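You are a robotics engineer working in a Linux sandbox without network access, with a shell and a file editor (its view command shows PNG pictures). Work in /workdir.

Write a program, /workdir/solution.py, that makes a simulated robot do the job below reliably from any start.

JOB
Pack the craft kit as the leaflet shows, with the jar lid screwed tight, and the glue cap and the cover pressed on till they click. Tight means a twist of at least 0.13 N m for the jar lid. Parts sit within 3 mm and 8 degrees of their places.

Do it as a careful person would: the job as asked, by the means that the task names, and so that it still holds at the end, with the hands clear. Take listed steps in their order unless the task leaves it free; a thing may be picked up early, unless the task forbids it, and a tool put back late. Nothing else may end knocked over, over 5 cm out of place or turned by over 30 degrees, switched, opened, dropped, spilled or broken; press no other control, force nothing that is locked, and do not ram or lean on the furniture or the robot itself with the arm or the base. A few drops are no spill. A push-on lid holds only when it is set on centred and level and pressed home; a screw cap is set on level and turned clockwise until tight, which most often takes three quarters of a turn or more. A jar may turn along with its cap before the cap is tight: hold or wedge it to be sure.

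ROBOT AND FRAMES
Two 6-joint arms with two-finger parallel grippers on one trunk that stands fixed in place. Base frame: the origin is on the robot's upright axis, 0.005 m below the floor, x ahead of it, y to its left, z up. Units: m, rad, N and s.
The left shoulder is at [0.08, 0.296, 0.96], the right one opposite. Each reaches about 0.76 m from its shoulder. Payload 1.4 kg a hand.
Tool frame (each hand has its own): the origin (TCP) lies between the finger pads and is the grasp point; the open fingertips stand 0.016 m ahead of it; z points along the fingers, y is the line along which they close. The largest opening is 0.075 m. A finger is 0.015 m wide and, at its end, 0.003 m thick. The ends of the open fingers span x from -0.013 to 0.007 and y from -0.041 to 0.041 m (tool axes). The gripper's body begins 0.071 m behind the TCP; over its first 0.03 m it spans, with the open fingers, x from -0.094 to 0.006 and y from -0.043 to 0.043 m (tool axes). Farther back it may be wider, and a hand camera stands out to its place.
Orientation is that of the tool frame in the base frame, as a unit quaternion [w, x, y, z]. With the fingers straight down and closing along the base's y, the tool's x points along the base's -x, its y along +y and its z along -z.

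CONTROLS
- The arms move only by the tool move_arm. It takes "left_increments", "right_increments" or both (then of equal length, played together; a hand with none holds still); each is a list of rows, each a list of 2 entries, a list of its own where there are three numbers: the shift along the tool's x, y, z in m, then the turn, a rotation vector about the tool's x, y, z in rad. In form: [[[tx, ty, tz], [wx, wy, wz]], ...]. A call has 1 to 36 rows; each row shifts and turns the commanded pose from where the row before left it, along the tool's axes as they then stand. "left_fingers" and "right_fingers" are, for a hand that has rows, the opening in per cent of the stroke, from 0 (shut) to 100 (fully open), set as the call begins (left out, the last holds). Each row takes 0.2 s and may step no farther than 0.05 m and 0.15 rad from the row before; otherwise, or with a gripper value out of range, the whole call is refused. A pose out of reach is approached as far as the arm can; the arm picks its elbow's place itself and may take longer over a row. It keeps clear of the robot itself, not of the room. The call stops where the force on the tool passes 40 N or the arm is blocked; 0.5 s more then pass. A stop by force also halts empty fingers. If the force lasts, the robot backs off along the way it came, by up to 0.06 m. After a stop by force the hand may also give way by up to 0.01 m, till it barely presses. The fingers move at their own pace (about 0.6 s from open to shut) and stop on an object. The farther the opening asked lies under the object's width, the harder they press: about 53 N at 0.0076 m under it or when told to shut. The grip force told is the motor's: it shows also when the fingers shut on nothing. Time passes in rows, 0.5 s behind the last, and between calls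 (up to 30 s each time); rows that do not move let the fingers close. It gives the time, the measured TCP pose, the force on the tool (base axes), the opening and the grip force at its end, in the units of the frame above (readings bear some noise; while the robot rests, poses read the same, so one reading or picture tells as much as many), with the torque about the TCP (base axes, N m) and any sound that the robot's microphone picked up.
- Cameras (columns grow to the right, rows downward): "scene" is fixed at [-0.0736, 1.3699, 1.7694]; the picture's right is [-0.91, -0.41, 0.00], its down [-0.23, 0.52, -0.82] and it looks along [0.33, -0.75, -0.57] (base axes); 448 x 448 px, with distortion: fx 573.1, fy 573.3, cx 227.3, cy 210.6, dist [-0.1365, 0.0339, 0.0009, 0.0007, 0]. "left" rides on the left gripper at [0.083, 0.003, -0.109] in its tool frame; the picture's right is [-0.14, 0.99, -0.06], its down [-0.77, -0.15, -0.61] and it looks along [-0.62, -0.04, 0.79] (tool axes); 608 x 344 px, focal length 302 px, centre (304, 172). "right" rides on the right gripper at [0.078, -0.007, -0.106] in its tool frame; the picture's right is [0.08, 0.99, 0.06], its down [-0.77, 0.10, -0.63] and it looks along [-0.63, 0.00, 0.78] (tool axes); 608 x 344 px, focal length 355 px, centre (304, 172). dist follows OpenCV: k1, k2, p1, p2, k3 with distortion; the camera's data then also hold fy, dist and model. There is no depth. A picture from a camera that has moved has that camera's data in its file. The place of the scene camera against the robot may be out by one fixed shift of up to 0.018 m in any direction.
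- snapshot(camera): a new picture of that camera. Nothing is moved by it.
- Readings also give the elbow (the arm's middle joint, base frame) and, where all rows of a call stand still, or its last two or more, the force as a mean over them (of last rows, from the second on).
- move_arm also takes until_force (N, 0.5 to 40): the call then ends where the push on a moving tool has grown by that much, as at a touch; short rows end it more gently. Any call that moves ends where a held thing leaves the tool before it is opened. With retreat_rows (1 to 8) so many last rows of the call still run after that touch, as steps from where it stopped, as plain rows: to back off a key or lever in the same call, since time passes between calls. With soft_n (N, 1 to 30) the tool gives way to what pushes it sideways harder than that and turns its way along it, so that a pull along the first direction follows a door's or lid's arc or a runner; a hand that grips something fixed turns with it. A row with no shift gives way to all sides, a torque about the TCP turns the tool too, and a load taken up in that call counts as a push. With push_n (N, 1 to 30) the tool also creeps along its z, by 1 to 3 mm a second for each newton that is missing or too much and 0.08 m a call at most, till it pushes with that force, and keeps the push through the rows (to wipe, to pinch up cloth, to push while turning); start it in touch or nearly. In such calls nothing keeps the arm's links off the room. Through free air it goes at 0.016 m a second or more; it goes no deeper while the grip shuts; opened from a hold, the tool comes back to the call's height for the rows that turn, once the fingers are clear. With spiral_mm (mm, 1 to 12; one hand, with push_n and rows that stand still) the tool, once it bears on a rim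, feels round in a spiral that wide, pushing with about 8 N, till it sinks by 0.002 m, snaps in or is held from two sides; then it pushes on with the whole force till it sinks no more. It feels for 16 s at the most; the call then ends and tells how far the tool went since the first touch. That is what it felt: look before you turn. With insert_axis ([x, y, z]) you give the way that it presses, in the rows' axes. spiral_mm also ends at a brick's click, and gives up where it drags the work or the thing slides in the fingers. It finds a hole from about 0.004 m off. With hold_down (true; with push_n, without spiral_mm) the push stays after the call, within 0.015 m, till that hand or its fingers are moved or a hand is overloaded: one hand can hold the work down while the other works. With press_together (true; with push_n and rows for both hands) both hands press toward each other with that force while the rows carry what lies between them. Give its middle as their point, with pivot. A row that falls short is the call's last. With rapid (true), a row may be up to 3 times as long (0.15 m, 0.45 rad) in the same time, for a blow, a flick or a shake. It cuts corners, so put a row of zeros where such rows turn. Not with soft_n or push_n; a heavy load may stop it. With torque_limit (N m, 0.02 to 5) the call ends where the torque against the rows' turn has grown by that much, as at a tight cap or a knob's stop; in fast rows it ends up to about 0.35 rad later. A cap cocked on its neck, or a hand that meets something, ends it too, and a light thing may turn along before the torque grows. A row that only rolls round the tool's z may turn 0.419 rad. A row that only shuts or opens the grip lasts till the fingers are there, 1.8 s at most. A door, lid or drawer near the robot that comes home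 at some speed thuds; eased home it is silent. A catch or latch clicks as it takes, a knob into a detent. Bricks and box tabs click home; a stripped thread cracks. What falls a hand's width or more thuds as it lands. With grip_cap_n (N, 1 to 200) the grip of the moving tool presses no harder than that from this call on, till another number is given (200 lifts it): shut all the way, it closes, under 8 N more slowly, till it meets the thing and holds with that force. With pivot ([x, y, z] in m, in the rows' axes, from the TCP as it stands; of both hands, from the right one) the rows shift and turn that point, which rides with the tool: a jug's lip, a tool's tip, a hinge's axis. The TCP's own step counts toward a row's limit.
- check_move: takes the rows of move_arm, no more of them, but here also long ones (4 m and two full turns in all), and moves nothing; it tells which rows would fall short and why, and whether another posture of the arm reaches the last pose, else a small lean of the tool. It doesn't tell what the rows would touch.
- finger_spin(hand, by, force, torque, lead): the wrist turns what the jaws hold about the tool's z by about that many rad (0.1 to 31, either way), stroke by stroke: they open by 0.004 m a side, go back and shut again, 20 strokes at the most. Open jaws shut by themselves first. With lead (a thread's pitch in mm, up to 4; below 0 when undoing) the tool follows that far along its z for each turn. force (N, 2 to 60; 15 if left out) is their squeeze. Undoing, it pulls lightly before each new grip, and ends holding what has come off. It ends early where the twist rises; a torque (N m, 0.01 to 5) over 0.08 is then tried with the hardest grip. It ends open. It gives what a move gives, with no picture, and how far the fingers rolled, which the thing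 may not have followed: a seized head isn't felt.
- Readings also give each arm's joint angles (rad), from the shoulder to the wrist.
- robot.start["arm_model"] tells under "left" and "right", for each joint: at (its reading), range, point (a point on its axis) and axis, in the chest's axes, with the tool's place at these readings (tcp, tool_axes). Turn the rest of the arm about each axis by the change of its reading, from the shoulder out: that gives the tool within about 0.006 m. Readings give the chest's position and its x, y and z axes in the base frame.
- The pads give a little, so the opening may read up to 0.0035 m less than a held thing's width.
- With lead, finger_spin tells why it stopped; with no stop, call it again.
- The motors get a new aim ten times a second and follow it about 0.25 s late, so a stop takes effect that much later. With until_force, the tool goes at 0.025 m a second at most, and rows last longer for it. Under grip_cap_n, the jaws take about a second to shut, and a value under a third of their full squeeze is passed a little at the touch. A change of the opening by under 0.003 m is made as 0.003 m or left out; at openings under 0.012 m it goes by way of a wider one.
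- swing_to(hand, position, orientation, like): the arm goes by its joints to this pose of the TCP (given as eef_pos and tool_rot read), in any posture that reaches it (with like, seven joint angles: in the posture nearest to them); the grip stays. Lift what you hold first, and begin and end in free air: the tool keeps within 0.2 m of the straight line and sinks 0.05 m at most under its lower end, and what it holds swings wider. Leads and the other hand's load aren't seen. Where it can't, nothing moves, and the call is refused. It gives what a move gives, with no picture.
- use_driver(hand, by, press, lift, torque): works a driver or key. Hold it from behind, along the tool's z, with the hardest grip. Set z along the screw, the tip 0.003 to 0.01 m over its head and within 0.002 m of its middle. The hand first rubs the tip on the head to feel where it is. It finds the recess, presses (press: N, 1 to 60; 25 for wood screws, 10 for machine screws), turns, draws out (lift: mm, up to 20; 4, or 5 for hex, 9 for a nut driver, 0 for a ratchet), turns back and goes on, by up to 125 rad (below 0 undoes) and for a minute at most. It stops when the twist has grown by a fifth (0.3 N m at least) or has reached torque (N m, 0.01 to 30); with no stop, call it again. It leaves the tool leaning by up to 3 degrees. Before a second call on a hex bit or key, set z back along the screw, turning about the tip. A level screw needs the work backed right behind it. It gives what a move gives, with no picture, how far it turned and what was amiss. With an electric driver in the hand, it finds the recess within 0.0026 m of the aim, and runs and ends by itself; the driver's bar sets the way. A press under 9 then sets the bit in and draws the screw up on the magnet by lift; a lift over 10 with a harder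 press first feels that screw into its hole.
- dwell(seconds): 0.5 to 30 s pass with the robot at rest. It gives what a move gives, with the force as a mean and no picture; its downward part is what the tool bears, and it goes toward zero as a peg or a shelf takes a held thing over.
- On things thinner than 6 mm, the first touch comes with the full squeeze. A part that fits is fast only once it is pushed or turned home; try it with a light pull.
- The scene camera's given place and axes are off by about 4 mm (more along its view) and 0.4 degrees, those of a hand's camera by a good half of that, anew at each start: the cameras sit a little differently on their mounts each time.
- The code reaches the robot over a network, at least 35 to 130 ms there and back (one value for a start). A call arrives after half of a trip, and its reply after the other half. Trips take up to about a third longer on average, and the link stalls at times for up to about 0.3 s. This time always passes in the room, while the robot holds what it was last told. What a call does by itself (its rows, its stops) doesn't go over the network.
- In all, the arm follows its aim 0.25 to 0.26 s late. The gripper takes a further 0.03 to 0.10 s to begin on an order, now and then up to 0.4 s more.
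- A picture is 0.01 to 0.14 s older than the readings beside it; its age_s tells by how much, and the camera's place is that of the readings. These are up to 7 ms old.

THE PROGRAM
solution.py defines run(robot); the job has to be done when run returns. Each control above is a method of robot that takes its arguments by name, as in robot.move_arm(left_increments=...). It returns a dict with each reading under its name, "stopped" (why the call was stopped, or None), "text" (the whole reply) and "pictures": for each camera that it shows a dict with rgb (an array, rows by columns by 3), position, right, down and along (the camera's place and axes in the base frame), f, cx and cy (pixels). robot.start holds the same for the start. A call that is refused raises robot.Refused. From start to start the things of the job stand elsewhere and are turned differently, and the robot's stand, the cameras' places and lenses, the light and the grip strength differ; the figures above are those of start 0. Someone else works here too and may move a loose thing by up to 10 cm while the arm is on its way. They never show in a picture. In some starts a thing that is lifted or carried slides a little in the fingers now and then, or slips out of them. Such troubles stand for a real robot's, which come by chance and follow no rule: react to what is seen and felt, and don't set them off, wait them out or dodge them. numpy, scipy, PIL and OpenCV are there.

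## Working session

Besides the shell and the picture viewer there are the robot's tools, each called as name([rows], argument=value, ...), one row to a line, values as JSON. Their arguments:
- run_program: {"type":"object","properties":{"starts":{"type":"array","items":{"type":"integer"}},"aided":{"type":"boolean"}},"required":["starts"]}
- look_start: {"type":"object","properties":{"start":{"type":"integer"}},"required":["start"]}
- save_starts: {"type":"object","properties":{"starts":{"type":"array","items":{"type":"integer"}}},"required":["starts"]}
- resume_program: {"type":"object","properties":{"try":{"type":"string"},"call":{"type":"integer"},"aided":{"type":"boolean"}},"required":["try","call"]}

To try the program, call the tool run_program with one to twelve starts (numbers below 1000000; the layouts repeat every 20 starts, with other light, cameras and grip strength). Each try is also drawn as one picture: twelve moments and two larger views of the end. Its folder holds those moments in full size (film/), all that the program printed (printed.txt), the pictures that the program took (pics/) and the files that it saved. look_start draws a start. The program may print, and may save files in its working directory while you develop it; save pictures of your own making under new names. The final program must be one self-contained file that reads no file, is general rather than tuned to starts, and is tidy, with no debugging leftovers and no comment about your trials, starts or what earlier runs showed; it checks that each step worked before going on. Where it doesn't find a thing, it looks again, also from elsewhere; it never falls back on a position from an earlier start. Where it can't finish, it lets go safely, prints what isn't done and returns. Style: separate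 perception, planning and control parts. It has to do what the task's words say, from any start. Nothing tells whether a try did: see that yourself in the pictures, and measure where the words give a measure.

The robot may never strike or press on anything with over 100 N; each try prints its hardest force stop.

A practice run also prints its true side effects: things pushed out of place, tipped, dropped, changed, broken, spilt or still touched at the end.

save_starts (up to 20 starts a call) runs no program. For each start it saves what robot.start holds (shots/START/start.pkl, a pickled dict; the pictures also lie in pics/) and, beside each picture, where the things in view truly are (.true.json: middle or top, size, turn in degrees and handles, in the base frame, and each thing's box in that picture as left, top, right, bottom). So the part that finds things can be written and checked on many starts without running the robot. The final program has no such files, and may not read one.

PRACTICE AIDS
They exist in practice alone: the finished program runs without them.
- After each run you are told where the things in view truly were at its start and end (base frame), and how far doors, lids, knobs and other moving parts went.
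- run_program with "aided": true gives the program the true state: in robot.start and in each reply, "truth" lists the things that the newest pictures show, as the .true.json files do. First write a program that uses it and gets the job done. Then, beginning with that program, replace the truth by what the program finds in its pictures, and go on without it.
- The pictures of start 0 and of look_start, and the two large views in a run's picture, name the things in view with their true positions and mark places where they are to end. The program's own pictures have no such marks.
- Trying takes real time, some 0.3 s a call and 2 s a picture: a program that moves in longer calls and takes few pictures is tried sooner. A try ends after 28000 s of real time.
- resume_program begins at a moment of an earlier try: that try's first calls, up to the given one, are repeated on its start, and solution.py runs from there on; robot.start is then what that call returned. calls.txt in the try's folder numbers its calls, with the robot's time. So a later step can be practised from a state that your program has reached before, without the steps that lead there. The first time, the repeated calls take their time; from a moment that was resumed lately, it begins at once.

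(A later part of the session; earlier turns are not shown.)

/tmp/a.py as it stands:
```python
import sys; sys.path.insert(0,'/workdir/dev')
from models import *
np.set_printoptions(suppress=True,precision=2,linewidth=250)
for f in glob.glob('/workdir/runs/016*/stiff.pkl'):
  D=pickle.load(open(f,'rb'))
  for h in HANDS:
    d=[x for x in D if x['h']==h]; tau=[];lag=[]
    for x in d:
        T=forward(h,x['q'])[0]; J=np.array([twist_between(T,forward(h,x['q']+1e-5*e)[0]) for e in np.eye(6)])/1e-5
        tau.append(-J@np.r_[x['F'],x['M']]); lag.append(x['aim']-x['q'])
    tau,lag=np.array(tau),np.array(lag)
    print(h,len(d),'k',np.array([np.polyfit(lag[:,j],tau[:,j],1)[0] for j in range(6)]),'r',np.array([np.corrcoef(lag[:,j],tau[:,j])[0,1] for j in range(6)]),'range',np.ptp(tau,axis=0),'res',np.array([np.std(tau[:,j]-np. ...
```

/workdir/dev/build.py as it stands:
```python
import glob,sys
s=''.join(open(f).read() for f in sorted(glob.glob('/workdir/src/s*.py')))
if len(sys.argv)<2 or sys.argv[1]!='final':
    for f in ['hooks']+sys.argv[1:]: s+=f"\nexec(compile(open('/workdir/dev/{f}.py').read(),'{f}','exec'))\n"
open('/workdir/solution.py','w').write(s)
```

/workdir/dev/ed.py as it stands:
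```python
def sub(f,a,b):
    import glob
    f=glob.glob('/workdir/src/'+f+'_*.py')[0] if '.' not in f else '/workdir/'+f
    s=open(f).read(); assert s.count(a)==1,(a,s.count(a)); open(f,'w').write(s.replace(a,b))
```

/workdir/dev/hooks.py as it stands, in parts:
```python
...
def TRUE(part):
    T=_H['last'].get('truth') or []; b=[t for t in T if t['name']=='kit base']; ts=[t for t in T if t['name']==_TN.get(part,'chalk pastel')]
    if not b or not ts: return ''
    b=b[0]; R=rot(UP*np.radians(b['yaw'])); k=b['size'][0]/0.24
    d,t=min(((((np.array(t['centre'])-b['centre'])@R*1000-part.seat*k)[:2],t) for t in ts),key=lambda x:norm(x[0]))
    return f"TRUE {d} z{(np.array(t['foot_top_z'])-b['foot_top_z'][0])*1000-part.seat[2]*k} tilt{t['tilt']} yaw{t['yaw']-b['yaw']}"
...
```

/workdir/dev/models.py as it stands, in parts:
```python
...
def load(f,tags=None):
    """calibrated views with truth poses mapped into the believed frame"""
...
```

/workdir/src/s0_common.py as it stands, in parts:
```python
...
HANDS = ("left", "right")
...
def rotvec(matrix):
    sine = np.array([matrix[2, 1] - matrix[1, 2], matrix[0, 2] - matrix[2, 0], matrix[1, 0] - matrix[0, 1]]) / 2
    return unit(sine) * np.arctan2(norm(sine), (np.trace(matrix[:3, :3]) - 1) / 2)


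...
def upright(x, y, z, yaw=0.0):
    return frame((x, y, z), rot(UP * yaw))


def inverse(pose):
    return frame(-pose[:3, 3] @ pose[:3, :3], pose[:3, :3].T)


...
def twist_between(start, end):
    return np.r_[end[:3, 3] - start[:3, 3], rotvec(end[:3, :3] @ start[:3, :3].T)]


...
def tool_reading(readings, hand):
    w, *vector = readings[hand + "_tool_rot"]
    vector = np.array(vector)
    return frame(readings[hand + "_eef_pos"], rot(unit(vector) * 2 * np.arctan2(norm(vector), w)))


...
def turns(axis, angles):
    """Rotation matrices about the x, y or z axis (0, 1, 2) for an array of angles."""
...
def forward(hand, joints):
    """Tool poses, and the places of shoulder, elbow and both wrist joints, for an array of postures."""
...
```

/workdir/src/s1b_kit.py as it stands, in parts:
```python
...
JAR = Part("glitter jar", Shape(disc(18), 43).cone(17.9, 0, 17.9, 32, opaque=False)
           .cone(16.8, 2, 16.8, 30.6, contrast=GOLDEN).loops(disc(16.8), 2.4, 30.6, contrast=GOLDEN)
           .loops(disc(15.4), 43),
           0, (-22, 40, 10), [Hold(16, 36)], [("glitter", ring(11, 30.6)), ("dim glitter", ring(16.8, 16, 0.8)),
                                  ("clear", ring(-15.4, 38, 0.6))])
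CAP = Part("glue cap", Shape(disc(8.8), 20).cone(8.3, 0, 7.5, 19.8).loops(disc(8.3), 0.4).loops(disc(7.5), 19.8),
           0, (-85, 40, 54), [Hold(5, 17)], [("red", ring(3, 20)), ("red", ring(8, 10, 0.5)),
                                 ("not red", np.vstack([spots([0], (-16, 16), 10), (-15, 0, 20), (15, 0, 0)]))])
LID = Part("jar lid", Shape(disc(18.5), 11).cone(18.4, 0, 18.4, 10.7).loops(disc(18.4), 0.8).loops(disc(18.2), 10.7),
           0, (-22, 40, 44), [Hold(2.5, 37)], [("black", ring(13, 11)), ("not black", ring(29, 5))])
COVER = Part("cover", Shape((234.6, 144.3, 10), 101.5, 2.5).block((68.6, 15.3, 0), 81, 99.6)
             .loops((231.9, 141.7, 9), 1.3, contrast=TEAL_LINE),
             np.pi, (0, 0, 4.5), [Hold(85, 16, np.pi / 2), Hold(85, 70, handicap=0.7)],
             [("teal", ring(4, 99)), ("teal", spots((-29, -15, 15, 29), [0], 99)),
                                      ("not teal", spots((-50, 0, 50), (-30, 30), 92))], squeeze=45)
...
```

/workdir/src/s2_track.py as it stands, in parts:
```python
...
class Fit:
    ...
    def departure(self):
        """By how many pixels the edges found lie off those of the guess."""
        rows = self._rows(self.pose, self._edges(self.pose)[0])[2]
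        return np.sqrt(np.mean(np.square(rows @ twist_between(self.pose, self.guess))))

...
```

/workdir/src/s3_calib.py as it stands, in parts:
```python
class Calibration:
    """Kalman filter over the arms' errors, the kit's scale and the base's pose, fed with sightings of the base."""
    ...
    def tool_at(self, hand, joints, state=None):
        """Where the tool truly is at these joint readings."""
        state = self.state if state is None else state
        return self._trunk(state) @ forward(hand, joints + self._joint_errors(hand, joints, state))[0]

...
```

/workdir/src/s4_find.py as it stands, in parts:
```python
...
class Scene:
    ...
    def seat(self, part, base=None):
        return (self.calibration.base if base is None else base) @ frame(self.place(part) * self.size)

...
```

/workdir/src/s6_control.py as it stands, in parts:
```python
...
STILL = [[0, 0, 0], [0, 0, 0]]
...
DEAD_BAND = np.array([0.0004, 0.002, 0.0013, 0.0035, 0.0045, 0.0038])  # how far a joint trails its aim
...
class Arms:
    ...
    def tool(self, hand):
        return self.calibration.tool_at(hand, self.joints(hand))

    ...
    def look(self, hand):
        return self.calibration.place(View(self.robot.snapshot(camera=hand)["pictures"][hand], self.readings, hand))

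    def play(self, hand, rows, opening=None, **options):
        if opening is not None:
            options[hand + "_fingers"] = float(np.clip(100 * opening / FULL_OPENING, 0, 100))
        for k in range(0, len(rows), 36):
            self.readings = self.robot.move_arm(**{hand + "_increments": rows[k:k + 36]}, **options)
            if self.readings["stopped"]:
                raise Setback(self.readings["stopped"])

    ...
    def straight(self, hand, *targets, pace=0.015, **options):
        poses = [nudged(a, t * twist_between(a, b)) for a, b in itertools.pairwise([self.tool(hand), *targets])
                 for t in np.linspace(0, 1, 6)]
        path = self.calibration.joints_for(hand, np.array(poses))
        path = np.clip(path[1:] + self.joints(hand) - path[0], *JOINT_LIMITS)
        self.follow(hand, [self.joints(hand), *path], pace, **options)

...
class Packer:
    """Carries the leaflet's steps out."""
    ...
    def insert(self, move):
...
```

```bash
python /tmp/a.py; grep '!' /workdir/runs/016*/log.txt | head -5
```

```text
left 63 k [209.8  369.12 218.61  10.41  14.47   6.4 ] r [0.78 0.93 0.84 0.58 0.79 0.68] range [ 3.89 10.8   7.19  2.25  1.42  0.41] res [0.34 1.39 1.17 0.36 0.13 0.05]
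right 59 k [161.83 319.85 391.67  17.36  20.27   5.83] r [0.78 0.89 0.92 0.5  0.72 0.71] range [4.45 7.04 7.52 4.22 2.73 0.44] res [0.44 1.19 0.7  0.54 0.26 0.06]
left 63 k [201.45 332.56 232.91  12.52  11.51   6.46] r [0.72 0.98 0.5  0.66 0.75 0.76] range [ 3.43 10.84  6.58  1.5   1.11  0.34] res [0.37 0.78 1.87 0.27 0.12 0.04]
right 59 k [132.3  322.55 267.72  16.96  19.57   7.9 ] r [0.55 0.92 0.8  0.65 0.74 0.77] range [4.28 6.94 6.11 3.34 2.66 0.47] res [0.6  1.02 1.   0.4  0.24 0.06]
/workdir/runs/016_start106/log.txt:  !#98 move r n4 t147.6 [ 298.4 -392.4  764.7] F [-4.2  3.  22.9] Mz 0.01 o 0.0197  the right forearm leant on something, up to 16 N
/workdir/runs/016_start106/log.txt:  !#99 move r n4 t149.0 [ 298.2 -394.2  764.1] F [-6.2 11.5 19.2] Mz 0.02 o 0.0197  the right forearm leant on something, up to 36 N | hardest press of base, trunk or arm so far: 36 N
/workdir/runs/016_start106/log.txt:  !#100 move r n4 t150.4 [ 298.5 -392.7  764.7] F [-4.  3. 23.] Mz -0.01 o 0.0197  the right forearm leant on something, up to 36 N | hardest press of base, trunk or arm so far: 36 N
/workdir/runs/016_start106/log.txt:  !#101 move r n4 t151.8 [ 298.8 -390.3  764.8] F [ 0.2 -3.1 23. ] Mz 0.04 o 0.02  the right forearm leant on something, up to 13 N | hardest press of base, trunk or arm so far: 36 N
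/workdir/runs/016_start106/log.txt:  !#102 move r n4 t153.2 [ 298.8 -388.6  764.7] F [-1.2 -5.  24.2] Mz 0.04 o 0.02  hardest press of base, trunk or arm so far: 36 N
```

```bash
cat > /tmp/a.py <<'E'
import sys; sys.path.insert(0,'/workdir/dev')
from models import *
np.set_printoptions(suppress=True,precision=1,linewidth=250)
D=pickle.load(open('/workdir/runs/016_start126/stiff.pkl','rb')); h='left'
d=[x for x in D if x['h']==h]
for i,x in enumerate(d):
    if i<9 or (i>41 and i%2): continue
    T=forward(h,x['q'])[0]; J=np.array([twist_between(T,forward(h,x['q']+1e-5*e)[0]) for e in np.eye(6)])/1e-5
    print(i,(twist_between(T,forward(h,x['aim'])[0])[:3]*1000).round().astype(int),((x['aim']-x['q'])*1000).round().astype(int),' '.join(f'{v:.2g}' for v in np.round(-J@np.r_[x['F'],x['M']],2)),np.round(x['F']).astype(int))
E
python /tmp/a.py
```

```text
9 [0 0 0] [ 0 -1  3 -2  0 -2] -0.09 0.57 0.12 -0.19 -0.05 -0.01 [-1  0  2]
10 [-1  0  0] [-1 -2  3 -2  0 -1] 0.22 0.08 -0.41 -0.44 0.1 0.08 [-2 -1  1]
11 [-1 -1 -1] [-1 -2  6 -4 -2 -1] -0.46 0.12 -0.22 -0.29 -0.2 -0.03 [-1  1  1]
12 [-1 -1 -1] [-2 -1  9 -7 -2 -2] 0.03 2.6 1.7 0.13 -0.03 0.04 [2 0 6]
13 [-1 -1 -4] [  0   5   9 -14  -2  -2] -0.15 4.5 2.9 0.24 -0.2 -0.05 [ 3  1 11]
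14 [-1 -1 -6] [  0  11   9 -20  -2  -2] 0.13 6.3 4.1 0.28 -0.1 -0.01 [ 4  0 15]
15 [-1 -1 -9] [ -1  15  13 -30   0  -3] 0.26 6.3 2.6 -1 -0.08 0.01 [-1 -1 18]
16 [ -1  -1 -11] [ -1  18  16 -38   0  -3] 0.36 8.5 4 -0.98 -0.08 0.06 [ 0 -1 23]
17 [  4  -1 -11] [ -1  19  11 -50  -3  -1] 0.32 7.8 3.5 -1.1 -0.09 0.01 [ 0 -1 22]
18 [  8   0 -11] [ -1  19   6 -61  -2  -3] 0.1 8.3 3.8 -1.1 -0.19 -0.01 [ 0  0 23]
19 [ 13  -1 -11] [ -1  19   1 -72  -4  -3] 0.11 8.4 4.3 -0.71 -0.21 -0.01 [ 2  0 22]
20 [  8  -1 -11] [ -1  21   3 -58  -4  -3] 0.39 8.4 4.7 -0.36 -0.12 0.02 [ 3 -1 22]
21 [  4   0 -11] [  0  22   4 -44  -3  -2] 0.31 9.1 5.2 -0.22 -0.17 -0.02 [ 4  0 23]
22 [  1  -1 -11] [ -1  21   9 -35  -2  -3] 0.06 9.1 5.4 -0.03 -0.27 -0.02 [ 4  0 23]
23 [ -3  -1 -10] [ -1  24   4 -16  -1  -1] 0.33 9.5 5.6 0.04 -0.11 0.01 [ 4 -1 24]
24 [ -7  -1 -10] [-1 25  5  0 -3 -1] 0.29 10 6.2 0.31 -0.16 0.01 [ 5  0 25]
25 [-12  -1 -10] [-1 26  9 11 -2 -1] 0.41 9.4 5.7 0.09 -0.12 0.04 [ 4 -1 24]
26 [ -7  -1 -10] [ 0 28  2  3 -2  0] 0.64 9.5 4.9 -0.55 -0.02 0.04 [ 1 -2 26]
27 [ -3  -1 -10] [ -1  23   7 -18  -1  -1] 0.2 9.1 4.7 -0.51 -0.2 -0.01 [ 2  0 24]
28 [  0  -1 -10] [ -1  23   5 -28  -4  -1] 0.48 9.4 4.9 -0.59 -0.1 0.02 [ 2 -1 25]
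29 [  0   2 -11] [  1  23   6 -30  10   3] 1.4 9.3 4.7 -0.77 0.3 0.14 [ 1 -4 25]
30 [  1   6 -11] [  4  23   6 -33  26  10] 1.5 9.2 4.7 -0.73 0.44 0.18 [ 2 -4 25]
31 [  0  10 -11] [  6  22   7 -34  44  16] 1.4 9.1 4.8 -0.54 0.43 0.09 [ 2 -3 24]
32 [  1   7 -11] [  0  23   6 -33  38   7] 0.61 8.9 4.4 -0.78 0.2 0.08 [ 1 -2 24]
33 [  2   3 -10] [ -1  23   2 -31  16   5] 0.43 9.2 5.4 -0.11 0.05 0.05 [ 4 -1 23]
34 [  1  -1 -11] [ -3  23   6 -31   4  -1] -0.15 8.7 5 -0.16 -0.28 -0.03 [ 4  1 22]
35 [  1  -3 -10] [ -1  21   7 -31 -16  -3] -0.07 8.8 5 -0.23 -0.32 -0.01 [ 3  0 23]
36 [  1  -7 -10] [ -6  22   4 -30 -24 -12] -1.5 8.8 4.9 -0.26 -0.44 -0.15 [ 3  4 23]
37 [  0 -11 -11] [ -9  24   5 -27 -40 -19] -1.9 8.8 4.6 -0.48 -0.68 -0.11 [ 2  5 23]
38 [  0  -7 -11] [ -4  23   6 -30 -30 -14] -0.68 8.7 5 -0.13 -0.21 -0.05 [ 3  2 22]
39 [ -1  -4 -11] [ -2  23   8 -28 -20  -8] 0.01 8.5 4 -0.96 -0.13 0.01 [ 0  0 23]
40 [  0  -1 -11] [ -1  24   6 -27  -6  -3] 0.67 8.4 4.4 -0.51 -0.03 0.07 [ 2 -2 22]
41 [  0  -1 -10] [  1  26   0 -24  -6 -14] 0.63 9.1 5.2 -0.19 -0.12 -0.06 [ 3 -1 23]
42 [  0  -1 -11] [  1  26   0 -22  -4 -19] 0.34 8.9 4.9 -0.33 -0.16 -0.08 [ 3  0 23]
44 [  1  -1 -10] [ -3  22   5 -29   0  -1] 0.73 8.7 4.9 -0.16 -0.02 0.07 [ 3 -2 22]
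46 [  1  -1 -10] [ -1  23   4 -29  -2   9] 0.05 8.8 4.9 -0.29 -0.26 0.09 [ 3  0 23]
48 [  0  -1 -11] [ -3  23   7 -30   0   7] 0.62 8.9 4.6 -0.58 -0.04 0.08 [ 2 -2 24]
50 [  1  -1 -11] [ -1  26   1 -29  -4  -7] 0.52 9 5.1 -0.2 -0.1 0.05 [ 3 -1 23]
52 [ -1  -1 -11] [  0  20  12 -35  -4 -14] 0.13 8.4 4.4 -0.62 -0.27 -0.14 [ 2  0 22]
54 [-1 -1 -6] [  0  12   6 -16  -4 -14] 0.65 6.8 4 0.03 0.01 0 [ 3 -1 17]
56 [-1 -1 -1] [ -1   4   1   0  -2 -13] 0.46 3.5 2.4 0.33 -0.04 -0.06 [ 3 -1  8]
58 [ 0 -1  3] [ -1  -4  -6  14  -2 -11] 0.15 -0.2 -0.1 0.04 0 -0.03 [ 0  0 -1]
60 [ 1 -1  4] [ -1  -6  -7  14  -2 -11] 0.45 -0.76 -0.4 0.04 0.15 0.02 [ 0 -1 -2]
62 [0 0 3] [ 1 -7 -3 12 -2 -9] -0.12 -0.8 -0.21 0.25 -0.09 -0.08 [ 1  0 -2]
```

```bash
cd /workdir/dev
python - <<'E'
from ed import sub
sub('s6',"""        self.slack = {hand: np.zeros(6) for hand in HANDS}
""","""        self.slack = {hand: np.zeros(6) for hand in HANDS}
        self.push, self.heard = 0.0, []
""")
sub('s6',"""            if self.readings["stopped"]:
""","""            self.heard += [line for line in self.readings["text"].splitlines() if line.startswith("heard")]
            if self.readings["stopped"]:
""")
sub('s6',"""        steps = [inverse(a) @ b for a, b in itertools.pairwise(forward(hand, np.array(aims))[0])]
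        self.play(hand, [[s[:3, 3].tolist(), rotvec(s).tolist()] for s in steps] + [STILL] * rest, **options)
""","""        self._aim(hand, aims + self.push * give(hand, path), rest, **options)

    def _aim(self, hand, aims, rest, **options):
        steps = [inverse(a) @ b for a, b in itertools.pairwise(forward(hand, aims)[0])]
        self.play(hand, [[s[:3, 3].tolist(), rotvec(s).tolist()] for s in steps] + [STILL] * rest, **options)

    def load(self, hand):
        return self.readings[hand + "_wrist_force"][2]

    def bear(self, hand, force):
        \"\"\"Presses straight down with this force on what the tool already touches, or nearly.\"\"\"
        for _ in range(8):
            joints, change = self.joints(hand), np.clip(force - self.load(hand), -12, 7)
            if abs(change) < 2:
                break
            self._aim(hand, joints + np.outer(self.load(hand) + np.linspace(0, change, 3), give(hand, joints)), 3)
        self.push = force
""")
sub('s0',"""def backward(hand, poses):""",'''def give(hand, joints):
    """How far each joint's aim has to lie beyond its reading for the tool to press straight down with 1 N."""
    heights = forward(hand, joints[..., None, :] + 1e-4 * np.eye(7, 6))[0][..., 2, 3]
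    return (heights[..., 6:] - heights[..., :6]) / 1e-4 / JOINT_STIFFNESS


def backward(hand, poses):''')
sub('s0',"\n\n\ndef turns(","\nJOINT_STIFFNESS = np.array([250, 380, 300, 25, 20, 9])\n\n\ndef turns(")
sub('s4',"departure() > 0.8","departure() > 1.5")
sub('s1b',"(-85, 40, 54)","(-85, 40, 54.6)")
sub('s4',"if fit.quality < 0.55:","if fit.quality < (0.42 if self.held is COVER or COVER in self.seated else 0.55):")
E
cat > x_lid.py <<'E'
def _f(self,move):
    hand,arms=move.hand,self.arms
    if move.part in (CAP,COVER):
        arms.heard.clear()
        for F in (6,12,18,24,30):
            arms.bear(hand,F); arms.look(hand); LOG(' gauge press',F,arms.readings[hand+'_wrist_force'],arms.heard,TRUE(move.part))
        arms.bear(hand,1); arms.push=0
    if move.part is LID:
        c=self.scene.seat(LID)
        def turn(a,**k):
            T=arms.tool(hand); arms.straight(hand,*[c@upright(0,0,0,-t*a)@inverse(c)@T for t in np.linspace(0,1,9)[1:]],**k)
        for stroke in range(7):
            F=8 if stroke<5 else 22
            arms.bear(hand,F)
            while arms.joints(hand)[5]<1.0:
                turn(0.3); arms.look(hand); M=arms.readings[hand+'_moment'][2]
                LOG(' gauge turn',stroke,round(arms.joints(hand)[5],2),M,arms.readings[hand+'_wrist_force'],TRUE(LID),TRUE(JAR)[-13:])
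                if abs(M)>0.35: break
            arms.bear(hand,1); arms.push=0
            if abs(M)>0.35: break
            arms.play(hand,[STILL]*2,0.046); turn(-(arms.joints(hand)[5]+0.6)); arms.play(hand,[STILL]*3,0)
Packer.fasten=_f
E
wc -l ../runs/015_start106/calls.txt; sed -n 355,356p ../runs/015_start106/calls.txt; echo 015 355 > resume.txt; python build.py x_res x_lid
```

```text
395 ../runs/015_start106/calls.txt
355 505.1 s snapshot
356 509.0 s move_arm
```

resume_program(try="015_start106", call=355, aided=true)

```text
start 106: the program ran to its end; ended at 537 s after 23 calls; force stops 1, the hardest at 45 N; side effects: ck jar lid is still touched; picture: runs/017_start106/film.png
truly, at the start (base frame, m): kit base middle [0.497, 0.026, 0.767], turned -136.0 degrees; chalk pastel middle [0.522, 0.196, 0.755], turned 6.0 degrees; chalk pastel middle [0.388, 0.413, 0.755], turned -123.0 degrees; chalk pastel middle [0.361, 0.239, 0.755], turned 172.0 degrees; chalk pastel middle [0.287, -0.067, 0.755], turned -83.0 degrees; glue bottle middle [0.362, -0.269, 0.776], turned 129.0 degrees; glitter jar middle [0.347, 0.14, 0.768], turned -109.0 degrees; yarn spool middle [0.608, 0.163, 0.768], turned 56.0 degrees; sticker roll middle [0.406, -0.213, 0.757], turned -19.0 degrees; stamp block middle [0.591, 0.311, 0.761], turned -56.0 degrees; bottle cap middle [0.46, 0.188, 0.757], turned -178.0 degrees; jar lid middle [0.267, 0.385, 0.753], turned 83.0 degrees; kit cover middle [0.564, -0.295, 0.795], turned 141.0 degrees
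truly, at the end (base frame, m): kit base middle [0.376, -0.039, 0.767], turned -124.0 degrees; chalk pastel middle [0.403, 0.046, 0.764], turned 56.0 degrees; chalk pastel middle [0.386, 0.02, 0.764], turned -124.0 degrees; chalk pastel middle [0.369, -0.006, 0.764], turned -123.0 degrees; chalk pastel middle [0.353, -0.031, 0.764], turned -123.0 degrees; glue bottle middle [0.45, 0.007, 0.785], turned 165.0 degrees; glitter jar middle [0.417, -0.042, 0.777], turned -110.0 degrees; yarn spool middle [0.437, -0.126, 0.768], turned 81.0 degrees; sticker roll middle [0.332, -0.102, 0.773], turned 58.0 degrees; stamp block middle [0.322, -0.053, 0.77], turned -124.0 degrees; bottle cap middle [0.45, 0.007, 0.809], turned 158.0 degrees; jar lid middle [0.417, -0.041, 0.798], turned 117.0 degrees; kit cover middle [0.564, -0.295, 0.795], turned 141.0 degrees; leaflet middle [0.747, 0.161, 0.88], turned -86.0 degrees
stopped in row 4 (left hand): the force on the tool passed its limit at 45 N (the readings are from after the stop); the commanded pose is now the measured one
+ [STILL] * rest, **options)
    ~~~~~~~~~^^^^^^^^^^^^^^^^^^^^^^^^^^^^^^^^^^^^^^^^^^^^^^^^^^^^^^^^^^^^^^^^^^^^^^^^^^^^^^^^^^^^^^^^^^^^
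  File "solution.py", line 1358, in play
    raise Setback(self.readings["stopped"])
<run_path>.Setback: stopped in row 4 (left hand): the force on the tool passed its limit at 45 N (the readings are from after the stop); the commanded pose is now the measured one
```

```bash
cd /workdir && W=250 dev/lg 017
```

```text
MOVE @355 jar lid seat left lean0 w37 cost0.7 [253.7 381.5] [410.5 -41.5] cpu0
 gauge [-2.8  1.  26.2 -0.4  0.2  0. ] TRUE [-0.3 -2.9] z[25.1 36.1] tilt1 yaw293.0
 gauge [ 0.4  0.4 11.4  0.2 -0.1 -0. ] TRUE [-1.1  0.2] z[10.1 21.1] tilt1 yaw293.0
 gauge [ 0.3  0.   5.1 -0.2  0.   0. ] TRUE [-1.1  0.2] z[ 4.1 15.1] tilt0 yaw293.0
 gauge turn 0 -0.87 0.04 [-5.1, 4.7, 3.9] TRUE [-1.7  1. ] z[ 4.1 15.1] tilt0 yaw276.0 tilt0 yaw19.0
 gauge turn 0 -0.59 0.05 [-2.7, 3.4, 6.0] TRUE [ 0.3 -0.1] z[ 4.1 15.1] tilt0 yaw259.0 tilt0 yaw14.0
 gauge turn 0 -0.32 0.05 [3.6, 1.7, 28.7] TRUE [ 0.  -1.5] z[ 3.1 14.1] tilt1 yaw243.0 tilt1 yaw14.0
  !#378 move l n8 t536.5 [413.8 -56.7 807.4] F [ 2.4 -0.4 14.5] Mz -0.02 o 0.0336  stops so far: 1, the hardest at 45 N | stopped in row 4 (left hand): the force on the tool passed its limit at 45 N (the readings are from after the stop); the command
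SETBACK stopped in row 4 (left hand): the force on the tool passed its limit at 45 N (the readings are from after the stop); the commanded pose is now the measured one
CRASH Traceback (most recent call last):
END ['jar lid', 'cover'] cpu2
```

```bash
cd /workdir && grep -E "#3(6[7-9]|7)" runs/017_start106/log.txt | grep -v pic| cut -c1-130; cd dev; python - <<'E'
from models import *
np.set_printoptions(suppress=True,precision=3,linewidth=250)
for i in range(5,10):
    s=pickle.load(open(f'/workdir/runs/017_start106/v{i:03d}.pkl','rb')); C=Calibration(); C.state=s['state']['state']
    q=backward('left',tool_reading(s['st'],'left')); print(q,s['st']['left_joint angles'],C.tool_at('left',q)[:3,3]*1000)
E
```

```text
  #367 move l n6 t524.7 [417.2 -58.3 826.3] F [-5.1  3.9 -0.4] Mz 0.01 o 0.0336  
  #368 move l n2 t525.8 [414.5 -57.5 822.5] F [ 1.9 -0.1  1.3] Mz -0.01 o 0.0336  
  #370 move l n9 t528.5 [414.5 -58.  814.9] F [ 4.3 -3.5  9.4] Mz 0.0 o 0.0336  
  #372 move l n6 t530.8 [414.5 -57.9 814.7] F [-5.1  4.7  3.9] Mz 0.04 o 0.0336  
  #374 move l n6 t532.7 [417.2 -59.1 816.2] F [-2.7  3.4  6. ] Mz 0.05 o 0.0336  
  #376 move l n8 t535.1 [411.5 -54.7 802.3] F [ 3.6  1.7 28.7] Mz 0.05 o 0.0336  
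  !#378 move l n8 t536.5 [413.8 -56.7 807.4] F [ 2.4 -0.4 14.5] Mz -0.02 o 0.0336  stops so far: 1, the hardest at 45 N | stopped 
[-0.716  1.095  0.542  1.209  0.018 -1.155] [0.716, 1.096, 0.0, 0.782, 1.208, 1.588, 1.155] [407.966 -44.402 819.341]
[-0.714  1.102  0.56   1.184  0.011 -1.156] [0.714, 1.1, 0.0, 0.806, 1.18, 1.583, 1.157] [408.035 -44.821 811.773]
[-0.728  1.186  0.393  1.263  0.015 -0.868] [0.728, 1.189, 0.0, 0.63, 1.265, 1.585, 0.869] [408.318 -44.848 811.928]
[-0.747  1.302  0.154  1.373  0.022 -0.593] [0.747, 1.299, 0.0, 0.401, 1.37, 1.592, 0.593] [411.336 -46.063 813.386]
[-0.765  1.344  0.126  1.378  0.009 -0.317] [0.766, 1.354, 0.0, 0.347, 1.389, 1.58, 0.316] [405.678 -41.342 799.824]
```

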